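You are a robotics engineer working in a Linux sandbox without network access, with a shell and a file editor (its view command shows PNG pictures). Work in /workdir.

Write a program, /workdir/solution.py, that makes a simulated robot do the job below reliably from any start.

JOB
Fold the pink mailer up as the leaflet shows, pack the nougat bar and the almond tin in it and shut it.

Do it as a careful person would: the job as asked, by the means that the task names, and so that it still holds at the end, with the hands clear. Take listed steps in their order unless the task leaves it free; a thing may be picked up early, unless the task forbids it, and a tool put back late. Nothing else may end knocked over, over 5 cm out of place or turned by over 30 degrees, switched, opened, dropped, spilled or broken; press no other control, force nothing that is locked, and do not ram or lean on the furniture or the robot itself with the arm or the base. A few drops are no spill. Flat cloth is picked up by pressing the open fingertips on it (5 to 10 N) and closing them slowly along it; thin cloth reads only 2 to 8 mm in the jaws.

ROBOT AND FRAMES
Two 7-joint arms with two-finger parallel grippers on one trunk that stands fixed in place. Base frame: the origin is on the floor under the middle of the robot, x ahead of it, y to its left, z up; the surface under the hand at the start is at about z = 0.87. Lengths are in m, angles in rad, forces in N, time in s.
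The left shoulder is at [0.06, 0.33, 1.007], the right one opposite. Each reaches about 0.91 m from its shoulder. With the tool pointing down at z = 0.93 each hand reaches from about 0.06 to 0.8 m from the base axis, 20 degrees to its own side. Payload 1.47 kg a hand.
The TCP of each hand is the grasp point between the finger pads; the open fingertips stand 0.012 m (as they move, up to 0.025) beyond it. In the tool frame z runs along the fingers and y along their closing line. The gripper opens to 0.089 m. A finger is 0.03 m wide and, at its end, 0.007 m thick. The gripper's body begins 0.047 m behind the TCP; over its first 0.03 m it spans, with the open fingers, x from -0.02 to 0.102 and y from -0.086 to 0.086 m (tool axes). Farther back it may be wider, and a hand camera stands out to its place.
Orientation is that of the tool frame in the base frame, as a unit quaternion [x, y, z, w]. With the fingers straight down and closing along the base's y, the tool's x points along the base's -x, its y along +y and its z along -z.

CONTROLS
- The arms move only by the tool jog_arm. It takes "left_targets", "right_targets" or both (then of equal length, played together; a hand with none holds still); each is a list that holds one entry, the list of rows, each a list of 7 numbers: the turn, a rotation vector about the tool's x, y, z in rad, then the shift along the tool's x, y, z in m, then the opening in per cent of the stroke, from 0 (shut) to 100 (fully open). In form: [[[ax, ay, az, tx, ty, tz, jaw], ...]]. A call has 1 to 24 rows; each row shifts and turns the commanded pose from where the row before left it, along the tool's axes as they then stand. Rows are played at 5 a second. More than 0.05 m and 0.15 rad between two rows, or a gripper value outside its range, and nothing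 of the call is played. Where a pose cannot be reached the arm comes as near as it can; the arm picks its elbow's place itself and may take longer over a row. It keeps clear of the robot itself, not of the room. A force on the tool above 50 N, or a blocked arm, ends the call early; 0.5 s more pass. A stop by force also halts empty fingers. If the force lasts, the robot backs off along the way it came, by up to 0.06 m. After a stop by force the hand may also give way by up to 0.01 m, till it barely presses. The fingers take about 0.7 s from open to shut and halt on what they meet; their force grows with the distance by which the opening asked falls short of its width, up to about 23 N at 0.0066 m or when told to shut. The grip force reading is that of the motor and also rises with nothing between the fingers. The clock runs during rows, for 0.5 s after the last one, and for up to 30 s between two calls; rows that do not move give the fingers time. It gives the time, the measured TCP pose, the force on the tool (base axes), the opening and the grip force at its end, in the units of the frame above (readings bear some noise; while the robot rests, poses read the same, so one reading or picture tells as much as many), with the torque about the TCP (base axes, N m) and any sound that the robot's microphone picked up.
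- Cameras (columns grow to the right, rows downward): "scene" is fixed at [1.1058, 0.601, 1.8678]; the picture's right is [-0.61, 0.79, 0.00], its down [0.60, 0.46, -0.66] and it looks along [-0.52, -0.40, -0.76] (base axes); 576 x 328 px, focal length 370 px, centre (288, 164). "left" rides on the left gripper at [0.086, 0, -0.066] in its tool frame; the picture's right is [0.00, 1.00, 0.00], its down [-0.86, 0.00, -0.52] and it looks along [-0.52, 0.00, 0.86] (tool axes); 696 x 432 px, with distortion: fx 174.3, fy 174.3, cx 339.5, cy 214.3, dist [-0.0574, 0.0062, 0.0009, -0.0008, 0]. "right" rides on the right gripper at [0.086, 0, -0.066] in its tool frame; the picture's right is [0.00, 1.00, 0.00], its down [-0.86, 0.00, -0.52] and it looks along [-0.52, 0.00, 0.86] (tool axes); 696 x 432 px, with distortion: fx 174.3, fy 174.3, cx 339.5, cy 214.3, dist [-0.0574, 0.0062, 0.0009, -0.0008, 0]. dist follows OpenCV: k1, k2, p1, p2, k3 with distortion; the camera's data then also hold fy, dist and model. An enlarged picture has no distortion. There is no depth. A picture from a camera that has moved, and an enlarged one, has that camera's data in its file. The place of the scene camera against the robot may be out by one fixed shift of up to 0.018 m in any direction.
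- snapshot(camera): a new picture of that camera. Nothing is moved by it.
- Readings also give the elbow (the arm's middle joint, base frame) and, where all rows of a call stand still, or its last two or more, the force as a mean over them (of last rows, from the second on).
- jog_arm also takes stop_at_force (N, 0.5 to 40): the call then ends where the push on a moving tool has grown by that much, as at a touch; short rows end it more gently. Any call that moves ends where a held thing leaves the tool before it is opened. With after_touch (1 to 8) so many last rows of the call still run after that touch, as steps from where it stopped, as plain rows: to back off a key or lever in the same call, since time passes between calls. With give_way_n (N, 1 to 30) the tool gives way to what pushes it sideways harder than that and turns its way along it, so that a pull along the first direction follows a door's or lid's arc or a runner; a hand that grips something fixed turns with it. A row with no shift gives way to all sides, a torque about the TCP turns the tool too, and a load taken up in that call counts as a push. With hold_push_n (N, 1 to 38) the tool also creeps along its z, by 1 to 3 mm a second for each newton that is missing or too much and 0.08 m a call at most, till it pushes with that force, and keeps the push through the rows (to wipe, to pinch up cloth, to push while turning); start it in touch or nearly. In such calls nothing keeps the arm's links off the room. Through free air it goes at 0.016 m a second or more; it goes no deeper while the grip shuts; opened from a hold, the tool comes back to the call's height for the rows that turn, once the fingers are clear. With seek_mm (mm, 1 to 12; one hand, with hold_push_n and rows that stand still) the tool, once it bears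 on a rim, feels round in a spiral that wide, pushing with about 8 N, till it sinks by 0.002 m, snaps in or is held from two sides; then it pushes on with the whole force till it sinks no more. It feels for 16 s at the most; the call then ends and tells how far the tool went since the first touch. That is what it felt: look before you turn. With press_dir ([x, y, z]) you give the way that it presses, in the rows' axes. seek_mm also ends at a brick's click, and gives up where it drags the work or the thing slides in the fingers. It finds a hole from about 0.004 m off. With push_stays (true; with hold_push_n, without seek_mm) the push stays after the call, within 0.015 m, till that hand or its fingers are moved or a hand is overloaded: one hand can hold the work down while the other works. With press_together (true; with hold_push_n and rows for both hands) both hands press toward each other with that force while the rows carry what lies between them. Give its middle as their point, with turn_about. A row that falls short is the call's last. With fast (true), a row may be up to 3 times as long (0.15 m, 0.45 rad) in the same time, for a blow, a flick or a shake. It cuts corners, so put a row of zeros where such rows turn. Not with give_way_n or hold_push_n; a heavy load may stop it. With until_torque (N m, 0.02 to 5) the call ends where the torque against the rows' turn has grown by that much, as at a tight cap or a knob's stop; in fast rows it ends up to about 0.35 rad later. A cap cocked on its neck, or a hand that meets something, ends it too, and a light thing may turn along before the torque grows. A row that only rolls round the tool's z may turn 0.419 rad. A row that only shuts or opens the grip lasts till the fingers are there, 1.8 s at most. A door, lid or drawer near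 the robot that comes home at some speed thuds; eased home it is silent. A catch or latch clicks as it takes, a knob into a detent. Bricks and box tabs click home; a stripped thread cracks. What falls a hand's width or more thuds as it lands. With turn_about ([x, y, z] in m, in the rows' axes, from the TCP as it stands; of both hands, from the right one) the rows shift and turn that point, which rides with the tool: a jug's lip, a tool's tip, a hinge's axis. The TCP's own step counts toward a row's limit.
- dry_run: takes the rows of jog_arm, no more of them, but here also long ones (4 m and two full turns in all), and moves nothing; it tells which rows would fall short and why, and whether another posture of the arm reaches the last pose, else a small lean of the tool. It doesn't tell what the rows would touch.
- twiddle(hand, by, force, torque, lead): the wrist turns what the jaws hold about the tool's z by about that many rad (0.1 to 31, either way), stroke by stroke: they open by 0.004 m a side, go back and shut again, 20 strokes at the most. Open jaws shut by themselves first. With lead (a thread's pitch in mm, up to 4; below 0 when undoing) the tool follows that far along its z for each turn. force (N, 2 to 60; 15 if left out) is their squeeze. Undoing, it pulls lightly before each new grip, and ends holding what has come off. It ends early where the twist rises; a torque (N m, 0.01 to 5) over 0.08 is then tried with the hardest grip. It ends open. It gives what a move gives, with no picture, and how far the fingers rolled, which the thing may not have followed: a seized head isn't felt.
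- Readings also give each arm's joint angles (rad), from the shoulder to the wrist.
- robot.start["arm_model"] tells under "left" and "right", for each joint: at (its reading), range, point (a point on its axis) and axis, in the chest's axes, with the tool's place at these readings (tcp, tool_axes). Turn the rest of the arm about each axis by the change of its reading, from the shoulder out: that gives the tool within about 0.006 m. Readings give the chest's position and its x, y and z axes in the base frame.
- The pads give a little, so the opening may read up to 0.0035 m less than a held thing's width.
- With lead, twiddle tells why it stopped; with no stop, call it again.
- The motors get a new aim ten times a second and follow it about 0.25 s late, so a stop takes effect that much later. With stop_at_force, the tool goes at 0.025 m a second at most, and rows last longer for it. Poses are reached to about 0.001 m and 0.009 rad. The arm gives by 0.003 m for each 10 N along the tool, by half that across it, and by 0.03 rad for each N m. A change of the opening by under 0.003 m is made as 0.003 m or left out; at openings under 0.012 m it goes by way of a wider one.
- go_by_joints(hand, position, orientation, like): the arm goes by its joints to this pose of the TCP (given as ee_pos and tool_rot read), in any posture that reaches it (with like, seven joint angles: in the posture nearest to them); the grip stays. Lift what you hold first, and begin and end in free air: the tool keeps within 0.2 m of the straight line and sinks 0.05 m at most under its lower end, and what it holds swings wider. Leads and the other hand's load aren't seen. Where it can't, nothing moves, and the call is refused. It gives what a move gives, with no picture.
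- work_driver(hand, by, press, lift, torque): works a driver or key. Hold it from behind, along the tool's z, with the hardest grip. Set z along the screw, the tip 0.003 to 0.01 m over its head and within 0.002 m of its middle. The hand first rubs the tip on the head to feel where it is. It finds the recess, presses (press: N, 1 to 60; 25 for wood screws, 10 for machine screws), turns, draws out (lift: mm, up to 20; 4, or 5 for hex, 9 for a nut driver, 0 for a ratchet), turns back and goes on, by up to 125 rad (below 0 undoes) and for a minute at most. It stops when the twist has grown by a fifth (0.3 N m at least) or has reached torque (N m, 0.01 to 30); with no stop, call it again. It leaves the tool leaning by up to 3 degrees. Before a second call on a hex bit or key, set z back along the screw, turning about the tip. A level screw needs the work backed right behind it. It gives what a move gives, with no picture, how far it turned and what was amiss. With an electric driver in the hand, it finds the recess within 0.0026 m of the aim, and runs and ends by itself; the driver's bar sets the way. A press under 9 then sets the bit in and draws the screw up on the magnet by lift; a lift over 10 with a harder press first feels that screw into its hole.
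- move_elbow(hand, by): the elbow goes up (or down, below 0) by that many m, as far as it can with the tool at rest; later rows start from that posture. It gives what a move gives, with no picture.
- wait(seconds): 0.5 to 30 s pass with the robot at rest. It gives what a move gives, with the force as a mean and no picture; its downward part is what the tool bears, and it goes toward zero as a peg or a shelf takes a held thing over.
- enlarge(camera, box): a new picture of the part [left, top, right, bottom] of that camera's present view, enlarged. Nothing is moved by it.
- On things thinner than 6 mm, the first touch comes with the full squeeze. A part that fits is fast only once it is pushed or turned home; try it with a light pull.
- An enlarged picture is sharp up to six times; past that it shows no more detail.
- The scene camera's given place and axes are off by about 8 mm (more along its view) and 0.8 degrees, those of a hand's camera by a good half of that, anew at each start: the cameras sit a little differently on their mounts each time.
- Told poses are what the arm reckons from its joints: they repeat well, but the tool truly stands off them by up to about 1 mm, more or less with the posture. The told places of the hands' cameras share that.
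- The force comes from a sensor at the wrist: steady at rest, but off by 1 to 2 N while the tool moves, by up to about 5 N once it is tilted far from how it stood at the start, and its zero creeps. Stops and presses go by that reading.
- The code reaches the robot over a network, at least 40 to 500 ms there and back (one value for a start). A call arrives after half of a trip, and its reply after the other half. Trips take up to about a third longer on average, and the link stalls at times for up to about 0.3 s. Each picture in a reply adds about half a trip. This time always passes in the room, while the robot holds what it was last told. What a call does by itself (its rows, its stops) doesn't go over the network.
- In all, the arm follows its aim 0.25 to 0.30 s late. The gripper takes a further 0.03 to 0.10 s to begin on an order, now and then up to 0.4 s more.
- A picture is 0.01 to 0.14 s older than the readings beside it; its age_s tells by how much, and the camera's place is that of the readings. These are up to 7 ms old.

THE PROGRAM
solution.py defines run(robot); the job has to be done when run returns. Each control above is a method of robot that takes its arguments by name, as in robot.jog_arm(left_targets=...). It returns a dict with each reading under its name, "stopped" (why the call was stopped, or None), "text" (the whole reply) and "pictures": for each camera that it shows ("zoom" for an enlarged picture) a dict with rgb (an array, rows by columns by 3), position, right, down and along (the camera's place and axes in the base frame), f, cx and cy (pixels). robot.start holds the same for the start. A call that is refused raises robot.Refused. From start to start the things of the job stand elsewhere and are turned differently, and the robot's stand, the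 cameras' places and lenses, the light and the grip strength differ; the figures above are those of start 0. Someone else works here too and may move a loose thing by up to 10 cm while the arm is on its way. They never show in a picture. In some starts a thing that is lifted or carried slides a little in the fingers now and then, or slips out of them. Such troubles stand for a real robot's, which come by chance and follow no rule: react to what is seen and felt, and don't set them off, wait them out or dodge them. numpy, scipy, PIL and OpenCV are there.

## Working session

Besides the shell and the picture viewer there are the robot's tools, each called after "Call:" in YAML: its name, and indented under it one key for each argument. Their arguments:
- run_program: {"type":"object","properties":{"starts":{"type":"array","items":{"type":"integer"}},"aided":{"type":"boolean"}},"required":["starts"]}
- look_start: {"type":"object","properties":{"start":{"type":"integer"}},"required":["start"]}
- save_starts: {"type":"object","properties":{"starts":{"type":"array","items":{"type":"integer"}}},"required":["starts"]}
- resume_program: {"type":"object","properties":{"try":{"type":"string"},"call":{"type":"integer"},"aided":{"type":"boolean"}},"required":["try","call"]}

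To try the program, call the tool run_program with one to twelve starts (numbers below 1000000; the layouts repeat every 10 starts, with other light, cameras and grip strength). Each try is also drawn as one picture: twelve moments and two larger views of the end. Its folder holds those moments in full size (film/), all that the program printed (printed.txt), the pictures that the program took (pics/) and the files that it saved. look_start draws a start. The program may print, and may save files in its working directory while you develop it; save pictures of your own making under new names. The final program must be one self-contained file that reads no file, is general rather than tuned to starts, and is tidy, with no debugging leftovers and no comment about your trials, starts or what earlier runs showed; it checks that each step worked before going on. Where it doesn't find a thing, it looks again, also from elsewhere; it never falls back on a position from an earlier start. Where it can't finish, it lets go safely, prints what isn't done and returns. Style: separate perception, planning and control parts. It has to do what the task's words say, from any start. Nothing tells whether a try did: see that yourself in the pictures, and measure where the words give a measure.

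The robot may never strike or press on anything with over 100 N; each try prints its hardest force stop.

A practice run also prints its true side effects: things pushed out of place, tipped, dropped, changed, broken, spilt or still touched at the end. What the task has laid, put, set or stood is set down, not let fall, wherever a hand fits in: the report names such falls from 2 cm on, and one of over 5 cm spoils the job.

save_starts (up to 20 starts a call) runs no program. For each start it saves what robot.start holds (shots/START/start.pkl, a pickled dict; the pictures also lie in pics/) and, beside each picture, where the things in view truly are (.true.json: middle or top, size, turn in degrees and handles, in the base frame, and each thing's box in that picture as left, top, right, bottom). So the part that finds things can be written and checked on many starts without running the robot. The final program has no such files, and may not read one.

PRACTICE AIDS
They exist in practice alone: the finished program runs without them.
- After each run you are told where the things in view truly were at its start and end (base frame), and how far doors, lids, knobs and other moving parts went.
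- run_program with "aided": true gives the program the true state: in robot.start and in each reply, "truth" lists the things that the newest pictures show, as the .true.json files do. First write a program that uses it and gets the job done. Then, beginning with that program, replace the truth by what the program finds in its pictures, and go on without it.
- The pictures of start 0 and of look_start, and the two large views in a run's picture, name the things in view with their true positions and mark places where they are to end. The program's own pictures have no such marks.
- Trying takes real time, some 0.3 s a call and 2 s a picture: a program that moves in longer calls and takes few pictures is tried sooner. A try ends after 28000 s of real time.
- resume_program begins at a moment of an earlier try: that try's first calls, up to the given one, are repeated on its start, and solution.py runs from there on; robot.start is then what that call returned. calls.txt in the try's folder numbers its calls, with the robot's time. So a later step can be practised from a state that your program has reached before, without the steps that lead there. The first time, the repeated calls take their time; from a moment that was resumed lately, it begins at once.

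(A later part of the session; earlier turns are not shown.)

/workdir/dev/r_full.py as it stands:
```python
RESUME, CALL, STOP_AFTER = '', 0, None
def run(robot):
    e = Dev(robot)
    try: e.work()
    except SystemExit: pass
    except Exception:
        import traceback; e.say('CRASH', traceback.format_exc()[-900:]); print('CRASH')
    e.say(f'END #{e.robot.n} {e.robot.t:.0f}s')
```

```bash
cd /workdir/dev; cp r_full.py r1.py; ./mk.sh; wc -l geom.py see.py plan.py ctl.py job.py dbg.py x2.py r1.py; cat job.py
```

```text
  228 geom.py
  426 see.py
  335 plan.py
  153 ctl.py
  698 job.py
   62 dbg.py
   58 x2.py
    8 r1.py
 1968 total


# ----------------------------------------------------------------------------------------
# The job
# ----------------------------------------------------------------------------------------

WALL_STATION = Pose(0.49, -0.14, TABLE_Z, np.radians(-172.0))
SIDE_STATION = {'right': Pose(0.53, -0.05, TABLE_Z, np.radians(-115.0)),
                'left': Pose(0.48, -0.07, TABLE_Z, np.radians(100.0))}
BAR_PARKING = Pose(0.64, -0.54, TABLE_Z, np.radians(-20.0))
TABLE_PART = {'left': Pose(0.60, 0.22, TABLE_Z, 0.0), 'right': Pose(0.60, -0.30, TABLE_Z, 0.0)}
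LOOKOUT = {'left': (np.array([0.38, 0.14, 1.19]), tool_attitude(0.0, 30.0, 180.0), None),
           'right': (np.array([0.43, -0.38, 1.16]), tool_attitude(0.0, 30.0, 180.0), None)}
NEARER = moved(LOOKOUT['right'], [0.02, 0.11, 0.0])
FARTHER = {'left': moved(LOOKOUT['left'], [0.14, -0.02, 0.0]), 'right': moved(LOOKOUT['right'], [0.12, 0.08, 0.0])}
OVER_LEAFLET = 1.24
OTHER = {'left': 'right', 'right': 'left'}
WALL_HAND = {'front': 'left', 'back': 'right'}
TRIES = 4

Step = namedtuple('Step', 'name act done outcomes swept', defaults=((), ()))


def ears_of(wall, angle):
    return {f'{side} {wall} ear': angle for side in SIDES}


def roll_of(side, outer, top, inner):
    return {side + ' outer': outer, side + ' top': top, side + ' inner': inner}


class Job:
    """The steps of the job, and what is known of the things on the table."""

    def __init__(self, robot):
        self.hands = Hands(robot)
        self.eyes = Eyes(robot, self.hands)
        self.box, self.angles = None, {}
        self.views, self.glances, self.tray_views = [], [], []
        self.locked = set()
        self.handle = None
        self.load = None

    def angle(self, crease):
        return self.angles.get(crease, 0.0)

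    def lid(self):
        """The lid's angle as it would be on the back wall of the finished tray."""
        return self.angle('lid') + self.angle('back') - TRAY['back']

    def placed(self, path, frame=None):
        frame = frame or self.box
        return [(frame.point(tcp), frame.axes @ attitude, opening) for tcp, attitude, opening in path]

    def local(self, position, attitude):
        return self.box.local(position), self.box.axes.T @ attitude

    def move(self, hand, path, **options):
        return self.hands.move(hand, self.placed(path), **options)

    def hover(self, hand, path):
        """Comes to rest in free air, and takes bearings there."""
        self.move(hand, path, dwell=1)
        self.hands.take_bearings(hand)

    def step_away(self, hand, offset, **options):
        self.hands.move(hand, [self.hands.shifted(hand, self.box.axes @ offset)], roughly=True, **options)

    def rise(self, hand):
        """A waypoint over the hand, as high as clears the box and the arm reaches."""
        position, _ = self.hands.aim[hand]
        ceiling = np.interp(np.linalg.norm((position - SHOULDER[hand])[:2]), (0.53, 0.66), (1.15, 1.02))
        return np.array([*position[:2], max(position[2], min(ceiling, position[2] + 0.12))]), None, None

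    def withdraw(self, *hands):
        self.hands.move_together({hand: [self.rise(hand), LOOKOUT[hand]] for hand in hands}, dwell=1, roughly=True)
        for hand in hands:
            self.hands.take_bearings(hand)
            self.hands.go_plainly(hand, *LOOKOUT[hand][:2])

    def get_ready(self):
        """The left hand may stand over the leaflet, so it comes to its place high up."""
        high = {'right': LOOKOUT['right'][0][2], 'left': OVER_LEAFLET}
        for hand, height in high.items():
            position, _ = self.hands.aim[hand]
            goal, attitude = np.array([*LOOKOUT[hand][0][:2], height]), LOOKOUT[hand][1]
            self.hands.move(hand, [(np.array([*position[:2], max(position[2], height)]), None, 0.0)], roughly=True)
            self.hands.go_plainly(hand, goal, attitude)
            self.hands.move(hand, [(goal, attitude, None)], roughly=True)
        self.withdraw(*HANDS)

    def let_go(self):
        """Puts back what is carried, and brings both hands clear of the box."""
        for hand in HANDS:
            self.hands.take_bearings(hand)
        if self.load:
            self.put_back()
        self.handle = None
        for hand in ('right', 'left'):
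            opening = self.hands.opening(hand)
            if not self.on_lookout(hand):
                self.hands.move(hand, [(None, None, 0.0 if opening < 1.5 else min(opening + 18.0, STROKE))], dwell=3)
                self.hands.ease_off(hand, -70.0 * self.hands.aim[hand][1][:, 2])
                self.withdraw(hand)

    # --- looking

    def on_lookout(self, hand):
        return np.linalg.norm(self.hands.aim[hand][0] - LOOKOUT[hand][0]) < 0.03

    def free_hands(self):
        return [hand for hand in HANDS if self.on_lookout(hand)]

    def look_from(self, hand, waypoint, take):
        """The view that `take` gets from this waypoint; the hand then goes to its lookout."""
        self.hands.move(hand, [self.rise(hand), waypoint], dwell=2, roughly=True)
        view = take()
        self.withdraw(hand)
        return view

    def glance(self, waypoint=NEARER):
        """Withdraws the right hand by way of a further view of the box, which the next look makes use of."""
        points = outline_points(Shape(self.box, self.angles))
        self.glances.append(self.look_from('right', waypoint, lambda: self.eyes.photograph('right', points)))

    def survey(self, elsewhere=False):
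        """Searches the whole table for the mailer."""
        views = [self.look_from(hand, FARTHER[hand], lambda: self.eyes.snapshot(hand)) if elsewhere else self.eyes.snapshot(hand)
                 for hand in self.free_hands()]
        middle = Shape(Pose(0.55, -0.03, TABLE_Z, self.box.yaw if self.box else 0.0), self.angles)
        self.box = search(views, middle, 240.0, np.arange(0.0, 360.0, 8.0)).box

    def look(self, outcomes=(), swept=()):
        """Finds the mailer and its creases anew; see fit_mailer."""
        glances, self.glances = self.glances, []
        for attempt in range(TRIES):
            shape = Shape(self.box, self.angles)
            points = np.vstack([outline_points(Shape(self.box, {**self.angles, **outcome})) for outcome in [*outcomes, {}]])
            self.views = glances + [self.eyes.photograph(hand, points) for hand in self.free_hands()]
            found, glances = fit_mailer(self.views, shape, outcomes, swept, self.locked), []
            if coverage(self.views, found) < 0.5:
                self.survey(elsewhere=attempt > 0)
                continue
            self.box = found.box
            if found.box.is_near(shape.box, 25.0, 10.0):
                self.angles = found.angles
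                return
        raise Trouble('the mailer is not to be seen')

    def find(self, item):
        """Where an item lies on the table: seen from its own hand, else from elsewhere."""
        hand = item.hand
        takes = [lambda camera=camera: self.eyes.snapshot(camera) for camera in (hand, OTHER[hand], 'scene')]
        takes.insert(2, lambda: self.look_from(hand, FARTHER[hand], takes[0]))
        spot = best_sighting(item, (take() for take in takes), TABLE_PART[hand], 380.0)
        if spot is None:
            raise Trouble(f'the {item.name} is not to be seen')
        return spot

    def in_tray(self, item):
        """Where the last pictures show an item inside the box (mm, the box's frame), or None."""
        spot = best_sighting(item, self.tray_views + self.views, Pose(*self.box.point(CARD * UP), self.box.yaw), 64.0)
        place = None if spot is None else self.box.local(spot.origin)
        return place if place is not None and abs(place[1]) < 42.0 else None

    # --- the flat blank

    def stroke(self, goal):
        tracks = plan_stroke(self.box, goal)
        attitudes = {hand: reaching(hand, tracks[hand]) for hand in HANDS}

        def both(part, height):
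            return {hand: [drag_stance(place, attitudes[hand], height) for place in tracks[hand][part]] for hand in HANDS}

        self.hands.move_together(both(slice(1), 90.0), roughly=True)
        self.hands.move_together(both(slice(1), 12.0), dwell=1)
        self.hands.move_together(both(slice(1), -7.0), speed=0.035)
        self.hands.move_together(both(slice(1, None), -7.0), speed=0.06, dwell=1)
        self.withdraw(*HANDS)

    def at_wall_station(self):
        return self.box.is_near(WALL_STATION, 14.0, 5.0)

    def to_wall_station(self):
        for _ in range(12):
            if self.at_wall_station():
                return
            if self.angle('front') > 60.0:
                self.take_handle('right')
                self.carry(WALL_STATION)
                self.drop_handle()
            else:
                self.stroke(WALL_STATION)
            self.look()
        raise Trouble('the blank does not follow the fingers')

    def measure_blank(self):
        """Learns from views of the flat blank how the cameras sit on the hands."""
        views, shape = [], Shape(self.box, self.angles)
        for hand in HANDS:
            views.append(self.eyes.photograph(hand, outline_points(shape)))
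            for roll in (-75.0, 75.0):
                self.hands.move(hand, [viewpoint(hand, self.box.point(30.0 * LIDWARD), roll)], spin=0.74, dwell=2, roughly=True)
                views.append(self.eyes.photograph(hand, outline_points(shape)))
            self.withdraw(hand)
        shape, errors = calibrate(views, shape)
        if min(agreement([view], shape, 3.0)[1] for view in views) < 0.4:
            raise Trouble('the views of the blank disagree')
        self.eyes.errors.update(errors)

    def calibrated(self):
        return self.eyes.errors['left'].any()

    # --- the long walls

    def hold_down(self, hand, contact):
        self.hover(hand, [moved(contact, 90.0 * UP), moved(contact, 70.0 * UP)])
        self.move(hand, [moved(contact, -5.0 * UP)], stop_at_force=5.0)
        if self.local(*self.hands.pose(hand))[0][2] > contact[0][2] + 8.0:
            raise Trouble(f'something is in the way of the {hand} hand')
        self.hands.push(hand, [STAY], -UP, 32.0, dwell=6, push_stays=True)
        planned = self.box
        self.look()
        if not self.box.is_near(planned, 12.0, 5.0):
            raise Trouble('the mailer has been moved')

    def pry(self, wall):
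        """Presses a pad against a free edge, and lifts it off the table by friction."""
        hand, start = WALL_HAND[wall], pry_stance(wall, 0.0, 8.0)
        inward = self.box.axes @ LIDWARD * -WALLS[wall]
        self.hover(hand, [moved(start, 80.0 * UP), moved(start, 30.0 * UP)])
        self.move(hand, [moved(start, 8.0 * UP)], speed=0.1)
        self.move(hand, [moved(start, -6.0 * UP)], stop_at_force=4.0)
        self.hands.push(hand, [self.hands.shifted(hand, -0.5 * UP)], inward, 14.0, dwell=11)
        slip = self.hands.aim[hand][0] - self.box.point(pry_stance(wall, 0.0)[0])
        arc = self.placed([pry_stance(wall, angle) for angle in steps(0.0, 38.0, 2.0)])
        self.hands.push(hand, [moved(waypoint, slip) for waypoint in arc], inward, 14.0, dwell=4)
        self.hands.ease_off(hand, -25.0 * inward)
        self.withdraw(hand)

    def scoop(self, wall, path, **options):
        outside = scoop_stance(wall, 0.0, -12.0)
        self.hover(WALL_HAND[wall], [moved(outside, 90.0 * UP), moved(outside, 30.0 * UP)])
        self.move(WALL_HAND[wall], [outside], speed=0.1)
        self.move(WALL_HAND[wall], [scoop_stance(wall, 0.0, 3.0)] + path, **options)

    def overfold_wall(self, wall, begin, end):
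        """Card springs back, so the wall is held well past upright; the arm's give is made up for."""
        hand, aim = WALL_HAND[wall], end
        self.move(hand, [wall_stance(wall, angle, 46.0) for angle in steps(begin, end, 6.0)], speed=0.06, dwell=4)
        for _ in range(3):
            missing = end - pushed_to(wall, {}, *self.local(*self.hands.pose(hand)))
            if missing < 1.0:
                break
            aim = min(aim + 1.3 * missing, end + 22.0)
            self.move(hand, [wall_stance(wall, aim, 46.0)], speed=0.02, dwell=4)
        self.hands.rest(CREASE_S)
        self.move(hand, [wall_stance(wall, angle, 46.0) for angle in steps(aim, 66.0, 8.0)], speed=0.08)
        self.step_away(hand, 40.0 * WALLS[wall] * LIDWARD + 40.0 * UP)
        self.hands.ease_off(OTHER[hand], 90.0 * UP)
        self.withdraw(*HANDS)

    def raise_front_wall(self):
        self.to_wall_station()
        self.hold_down('right', floor_stance('front'))
        if self.angle('front') < 8.0:
            self.pry('front')
            self.look([{'front': 15.0}], ['front'])
        if self.angle('front') < 8.0:
            raise Trouble('the front wall has not come off the table')
        if self.angle('front') < 30.0:
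            self.scoop('front', [scoop_stance('front', angle, 20.0) for angle in steps(10.0, 70.0, 15.0)], speed=0.05, dwell=14)
            self.step_away('left', -35.0 * LIDWARD + 25.0 * UP, speed=0.08)
        under = wall_stance('front', 28.0, 50.0)
        self.move('left', [moved(under, -35.0 * LIDWARD + 30.0 * UP), moved(under, -35.0 * LIDWARD)], speed=0.08, dwell=1)
        self.move('left', [under], speed=0.06)
        self.overfold_wall('front', 28.0, 147.0)

    def raise_back_wall(self):
        self.to_wall_station()
        if self.angle('tuck') < 8.0:
            self.hold_down('left', lid_stance())
            self.pry('back')
            self.hands.ease_off('left', 90.0 * UP)
            self.angles['tuck'] = 19.0
        self.hold_down('left', floor_stance('back'))
        if self.angle('back') < 20.0:
            self.scoop('back', [scoop_stance('back', angle, 22.0) for angle in steps(0.0, 55.0, 5.0)], speed=0.08, dwell=8)
            self.step_away('right', 110.0 * LIDWARD + 10.0 * UP, speed=0.08)
        under = wall_stance('back', 14.0, 200.0)
        self.move('right', [moved(under, 60.0 * LIDWARD + 60.0 * UP), moved(under, 60.0 * LIDWARD)], speed=0.12, dwell=1)
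        self.move('right', [under], speed=0.08)
        self.move('right', [wall_stance('back', angle, 200.0) for angle in steps(14.0, 90.0, 6.0)], speed=0.1)
        self.move('right', [wall_stance('back', 92.0, 46.0)], speed=0.1, dwell=1)
        self.overfold_wall('back', 92.0, 152.0)

    # --- the left hand turns and holds the box by its front wall

    def take_handle(self, side):
        """Takes the end of the wall that leaves this side free, or the other if the wrist cannot turn so far."""
        camera = twist_of(self.box.axes @ handle_stance(side, 0.0)[1])
        if abs(wrap(camera - bearing_of('left', self.box.origin))) > np.radians(155.0):
            side = OTHER[side]
        astride = handle_stance(side, 30.0)
        self.hover('left', [moved(astride, 90.0 * UP), moved(astride, 50.0 * UP)])
        self.hands.feel_way('left', self.placed([astride]))
< truncated lines 317-420 >
...'the {side} inner wall does not go in')

    def lock_roll(self, side):
        """The squeezing jaws draw the tabs down into their slots, and a push from above seats them."""
        clicks = self.hands.clicks
        for newtons, rows in ((30.0, 8), (38.0, 4), (38.0, 6)):
            if self.hands.clicks == clicks:
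                self.hands.push('right', [STAY], -UP, newtons, dwell=rows)
        self.hands.move('right', [(None, None, 30.0)], dwell=4)
        self.hands.ease_off('right', 20.0 * UP)
        top = roll_top_stance(side)
        self.move('right', [astride_roll(side, 85.0, 30.0), moved(top, 20.0 * UP)], speed=0.1, dwell=3)
        self.move('right', [moved(top, 4.0 * UP)], speed=0.05)
        self.hands.push('right', [STAY], -UP, 28.0, dwell=14)
        self.hands.ease_off('right', 40.0 * UP)
        if self.hands.clicks > clicks:
            self.angles.update({name: angle for name, angle in TRAY.items() if side in name or name in WALLS})
            self.locked |= {name for name in TRAY if side in name or name in WALLS}

    def roll_side(self, side):
        self.present(side)
        held = self.held()
        if self.angle(side + ' outer') < 30.0:
            if not self.locked:
                self.right_back_wall(side)
            self.raise_side(side, held)
        else:
            self.move('left', [moved(held, -3.0 * UP)], speed=0.05)
            self.hover('right', [moved(roll_stance(side, *ROLL_AGAIN[0]), 60.0 * UP)])
            self.move('right', [roll_stance(side, *entry) for entry in ROLL_AGAIN], speed=0.04, dwell=2)
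        self.move('right', [roll_stance(side, *entry) for entry in ROLL_IN], speed=0.025)
        self.squeeze_roll(side)
        self.lock_roll(side)
        self.move('left', [held], dwell=1)
        self.glance()

    def fold_wing(self, side):
        self.present(side)
        lid = self.lid()
        start = wing_stance(side, lid, 0.0, 15.0)
        outside = moved(start, 50.0 * SIDES[side] * ALONG)
        self.hover('right', [moved(outside, 40.0 * SIDES[side] * ALONG - 50.0 * LIDWARD + 50.0 * UP), outside])
        self.move('right', [start], speed=0.1)
        self.move('right', [wing_stance(side, lid, angle) for angle in steps(-10.0, 156.0, 9.0)], speed=0.05, dwell=1)
        self.hands.rest(CREASE_S)
        self.move('right', [wing_stance(side, lid, angle) for angle in steps(156.0, 70.0, 10.0)], speed=0.08)
        self.step_away('right', 60.0 * SIDES[side] * ALONG - 20.0 * LIDWARD + 20.0 * UP)
        self.glance()

    def set_box_down(self):
        """Leaves the box free at the place where it is packed and shut."""
        if not self.box.is_near(SIDE_STATION['left'], 20.0, 8.0):
            self.present('left')
        if self.handle:
            self.drop_handle()
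            self.look()

    # --- the bar and the tin

    def pick(self, item):
        hand, spot = item.hand, self.find(item)
        for _ in range(TRIES):
            expected = grip_frame(item, spot)
            self.hands.move(hand, self.placed([grip_stance(item.width + 26.0, 100.0)], expected), dwell=2, roughly=True)
            self.hands.take_bearings(hand)
            around = expected.point([[x, y, item.height] for x in (-90.0, 90.0) for y in (-90.0, 90.0)])
            takes = (lambda: self.eyes.photograph(hand, around), lambda: self.eyes.snapshot(hand))
            spot = best_sighting(item, (take() for take in takes), expected, 130.0)
            if spot is None:
                raise Trouble(f'the {item.name} is not where it was seen')
            spot = grip_frame(item, spot)
            if spot.is_near(expected, 25.0, 20.0):
                break
        self.hands.move(hand, self.placed([grip_stance(item.width + 26.0, 35.0)], spot), speed=0.1)
        self.hands.feel_way(hand, self.placed([grip_stance(item.width + 26.0)], spot))
        self.hands.move(hand, self.placed([grip_stance(item.width + gap) for gap in (8.0, -4.0)], spot), dwell=3)
        self.load = item, spot
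        if not self.has_load():
            raise Trouble(f'the {item.name} is not between the fingers')

    def has_load(self):
        item, _ = self.load
        return abs(self.hands.opening(item.hand) - item.width) < 2.6

    def carry_item(self, path, **options):
        self.hands.move(self.load[0].hand, path, speed=0.15, dwell=1, carrying=True, **options)
        if not self.has_load():
            raise Trouble(f'the {self.load[0].name} has slipped out of the fingers')

    def set_down(self, spot):
        """Lowers the load till it bears, and lets it go unless it has come down on something else."""
        item, _ = self.load
        self.hands.move(item.hand, self.placed([holding_stance(item, -3.0)], spot), stop_at_force=4.0, carrying=True)
        height = spot.local(self.hands.pose(item.hand)[0])[2] - holding_stance(item, 0.0)[0][2]
        if height > 14.0:
            raise Trouble(f'the {item.name} has come down on something')
        self.hands.move(item.hand, self.placed([grip_stance(item.width + 8.0, max(height, 0.0) + 0.5)], spot), dwell=3)
        self.load = None
        self.hands.move(item.hand, self.placed([grip_stance(item.width + 8.0, 75.0)], spot), speed=0.08, dwell=1)

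    def put_back(self):
        item, spot = self.load
        if self.has_load():
            top = self.rise(item.hand)
            over = self.placed([holding_stance(item, spot.local(top[0])[2] - holding_stance(item, 0.0)[0][2])], spot)
            self.hands.move(item.hand, [top] + over + self.placed([holding_stance(item, 25.0)], spot), speed=0.12, roughly=True)
            self.set_down(spot)
        self.load = None

    def park_bar(self):
        """The blank needs the room where the bar lies."""
        self.pick(BAR)
        self.carry_item([self.hands.shifted('right', 20.0 * UP)] + self.placed([holding_stance(BAR, 20.0)], BAR_PARKING))
        self.set_down(BAR_PARKING)
        self.withdraw('right')

    def bar_parked(self):
        return np.linalg.norm(self.find(BAR).origin - BAR_PARKING.origin) < 0.04

    def put_in(self, item):
        """Carries an item low over the table to the front of the box, and lifts it in there."""
        self.set_box_down()
        self.pick(item)
        y, camera = SET_PLACE[item]
        before = Pose(*self.box.point(WAY_IN[item]), self.box.yaw + np.radians(camera))
        self.carry_item([self.hands.shifted(item.hand, 20.0 * UP)] + self.placed([holding_stance(item, 20.0)], before))
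        planned = self.box
        self.look()
        if not self.box.is_near(planned, 20.0, 8.0):
            raise Trouble('the box has been moved')
        spot = Pose(*self.box.point([0.0, y, CARD]), self.box.yaw + np.radians(camera))
        over, = self.placed([holding_stance(item, 85.0)], spot)
        self.carry_item(self.placed([holding_stance(item, 90.0)], before) + [moved(over, -50.0 * MM * self.box.axes @ LIDWARD), over])
        self.hands.take_bearings(item.hand)
        self.set_down(spot)
        self.glance_in(item.hand)

    def glance_in(self, hand):
        corners = [[x, y, z] for x in (-HALF_X, HALF_X) for y in (-HALF_Y, HALF_Y) for z in (0.0, RIM)]
        self.tray_views = [self.eyes.photograph(hand, self.box.point(corners))]
        self.withdraw(hand)

    def bar_in_front(self):
        place = self.in_tray(BAR)
        return place is not None and place[1] < BAR_Y + 5.0

    def draw_bar(self):
        """With one pad outside the front wall, the other draws the bar toward it: that makes room for the tin."""
        place = self.in_tray(BAR)
        wide = min((SET_PLACE[BAR][0] if place is None else place[1]) + BAR.width / 2.0 + 9.0, 27.0)
        narrow = BAR_Y + BAR.width / 2.0
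        self.hover('right', [moved(drawing_stance(wide, 90.0), -60.0 * ALONG - 30.0 * LIDWARD), drawing_stance(wide, 70.0)])
        self.hands.feel_way('right', self.placed([drawing_stance(wide)]))
        self.move('right', [drawing_stance(y) for y in steps(wide, narrow, 4.0)], dwell=2)
        self.move('right', [drawing_stance(narrow + 6.0)], dwell=1)
        self.move('right', [drawing_stance(narrow + 6.0, 90.0)], speed=0.08, dwell=1)
        self.glance_in('right')

    # --- the lid

    def pin(self):
        """The left hand holds the box down by a side wall."""
        if self.on_lookout('left'):
            self.set_box_down()
            contact, planned = pin_stance(), self.box
            inward = -np.cos(np.radians(11.0)) * UP - np.sin(np.radians(11.0)) * ALONG
            self.hover('left', [moved(contact, -70.0 * inward - 40.0 * LIDWARD), moved(contact, -25.0 * inward)])
            self.look()
            if not self.box.is_near(planned, 8.0, 3.0):
                raise Trouble('the box has been moved')
            self.move('left', [moved(contact, -3.0 * inward)], speed=0.05)
            self.hands.push('left', [STAY], self.box.axes @ inward, 22.0, dwell=10, push_stays=True)
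            self.look()

    def crease_tuck(self):
        self.pin()
        lid, tuck = self.lid(), self.angle('tuck')
        self.hover('right', [moved(tuck_stance(lid, tuck, 60.0, -30.0), -100.0 * ALONG), tuck_stance(lid, tuck, 60.0, -30.0)])
        self.move('right', [tuck_stance(lid, tuck, 60.0)], speed=0.08)
        self.move('right', [tuck_stance(lid, tuck, opening) for opening in (45.0, 30.0, 16.0, 0.0)], dwell=3)
        if self.hands.opening('right') < 1.2:
            raise Trouble('the tuck flap is not between the fingers')
        path = [tuck_stance(np.interp(angle, (tuck, 116.0), (lid, -62.0)), angle, 0.0) for angle in steps(tuck, 116.0, 8.0)]
        self.move('right', path, speed=0.06, dwell=1)
        self.hands.rest(CREASE_S)
        path = [tuck_stance(np.interp(angle, (68.0, 116.0), (-40.0, -62.0)), angle, 0.0) for angle in steps(116.0, 68.0, 8.0)]
        self.move('right', path, speed=0.06)
        self.move('right', [tuck_stance(-40.0, 68.0, 50.0)], dwell=3)
        self.move('right', [tuck_stance(-40.0, 68.0, 50.0, -25.0)], speed=0.08)
        self.withdraw('right')

    def swing_lid(self):
        """Creases the lid forward, so that it stands over the box by itself."""
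        start = swinging_stance(-56.0)
        self.hover('right', [moved(start, 70.0 * UP - 70.0 * ALONG), moved(start, 70.0 * UP)])
        self.move('right', [start], speed=0.1)
        self.move('right', [swinging_stance(angle) for angle in steps(-56.0, 58.0, 8.0)], speed=0.08, dwell=1)
        self.hands.rest(CREASE_S)
        self.move('right', [swinging_stance(angle) for angle in steps(58.0, 8.0, 8.0)], speed=0.08, dwell=1)

    def tuck_in(self):
        """One finger brings the lid down while the other bends the flap in behind the front wall."""
        self.move('right', [straddling_stance(0.0)], speed=0.06, dwell=2)
        self.move('right', [straddling_stance(angle) for angle in steps(0.0, 45.0, 8.0)], speed=0.06, dwell=1)
        self.move('right', [tucking_stance(*angles) for angles in TUCKING], speed=0.025, spin=0.25, dwell=1)
        self.move('right', [tucking_stance(*angles) for angles in ENTERING], speed=0.025, spin=0.25, dwell=1)
        self.move('right', [closing_stance(66.0, 36.0, 15.0, 52.0), closing_stance(66.0, 36.0, 0.0, 64.0)], speed=0.03, dwell=1)
        self.move('right', [closing_stance(angle, 36.0, 0.0, 64.0) for angle in (74.0, 82.0, 88.0, 95.0)], speed=0.03, dwell=6)
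        self.hands.ease_off('right', 60.0 * UP)

    def shut(self):
        self.pin()
        self.swing_lid()
        self.tuck_in()
        self.hands.ease_off('left', 60.0 * UP)
        self.withdraw(*HANDS)
        self.hands.rest(3.0)
        self.glance(*self.placed([front_viewpoint()]))

    # --- the order of work

    def programme(self):
        """The leaflet's steps. `outcomes` are the angles at which a step may leave the creases."""
        def bent(crease, least):
            return lambda: self.angle(crease) > least

        def ears(side):
            names = [f'{side} {wall} ear' for wall in WALLS]
            return Step(f'fold in the {side} ears', lambda: self.fold_ears(side), lambda: not self.open_ears(side),
                        [{'back': 83.0, **dict.fromkeys(names, 92.0)}], names)

        def roll(side):
            return Step(f'roll in and lock the {side} side wall', lambda: self.roll_side(side), lambda: side + ' top' in self.locked,
                        [roll_of(side, 90.0, 90.0, 90.0), roll_of(side, 52.0, 52.0, 66.0)])

        def wing(side):
            name = side + ' wing'
            return Step(f'fold in the {name}', lambda: self.fold_wing(side), bent(name, 74.0), [{name: 89.0}], [name])

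        def pack(item):
            return Step(f'pack the {item.name}', lambda: self.put_in(item), lambda: self.in_tray(item) is not None)

        return [
            Step('move the bar aside', self.park_bar, self.bar_parked),
            Step('slide the blank within reach', self.to_wall_station, self.at_wall_station),
            Step('measure the blank', self.measure_blank, self.calibrated),
            Step('raise the front wall', self.raise_front_wall, bent('front', 76.0),
                 [{'front': 86.0, **ears_of('front', -11.0)}], ['front']),
            Step('raise the back wall', self.raise_back_wall, bent('back', 78.0),
                 [{'back': 88.0, 'lid': -33.0, **ears_of('back', -34.0)}, {'back': 30.0, 'lid': -5.0}, {'tuck': 0.0}], ['back']),
            ears('right'), ears('left'), roll('left'), roll('right'), wing('right'), wing('left'),
            pack(BAR), Step('draw the bar to the front wall', self.draw_bar, self.bar_in_front), pack(TIN),
            Step('crease the tuck flap', self.crease_tuck, bent('tuck', 52.0), [{'lid': -33.0, 'tuck': 67.0}], ['tuck']),
            Step('shut the lid', self.shut, lambda: self.lid() > 84.0 and self.angle('tuck') > 80.0,
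                 [{'lid': 91.0, 'tuck': 89.0}, {'lid': 85.0, 'tuck': 70.0}, {'lid': 40.0, 'tuck': 72.0}]),
        ]

    def achieve(self, step):
        """Does a step till a look shows that it is done."""
        for _ in range(TRIES):
            try:
                step.act()
            except Trouble as trouble:
                print(f'{step.name}: {trouble}')
                self.glances, self.tray_views = [], []
                self.let_go()
            self.look(step.outcomes, step.swept)
            if step.done():
                return
        raise Trouble(f'{TRIES} tries have failed')

    def work(self):
        programme = self.programme()
        try:
            self.get_ready()
            self.survey()
            self.look()
            while programme:
                self.achieve(programme[0])
                programme.pop(0)
            print('The mailer is folded, packed and shut.')
        except Trouble as trouble:
            print(f'Stopped: {trouble}. Not done: ' + '; '.join(step.name for step in programme) + '.')
            with suppress(Trouble):
                self.let_go()


def run(robot):
    Job(robot).work()
```

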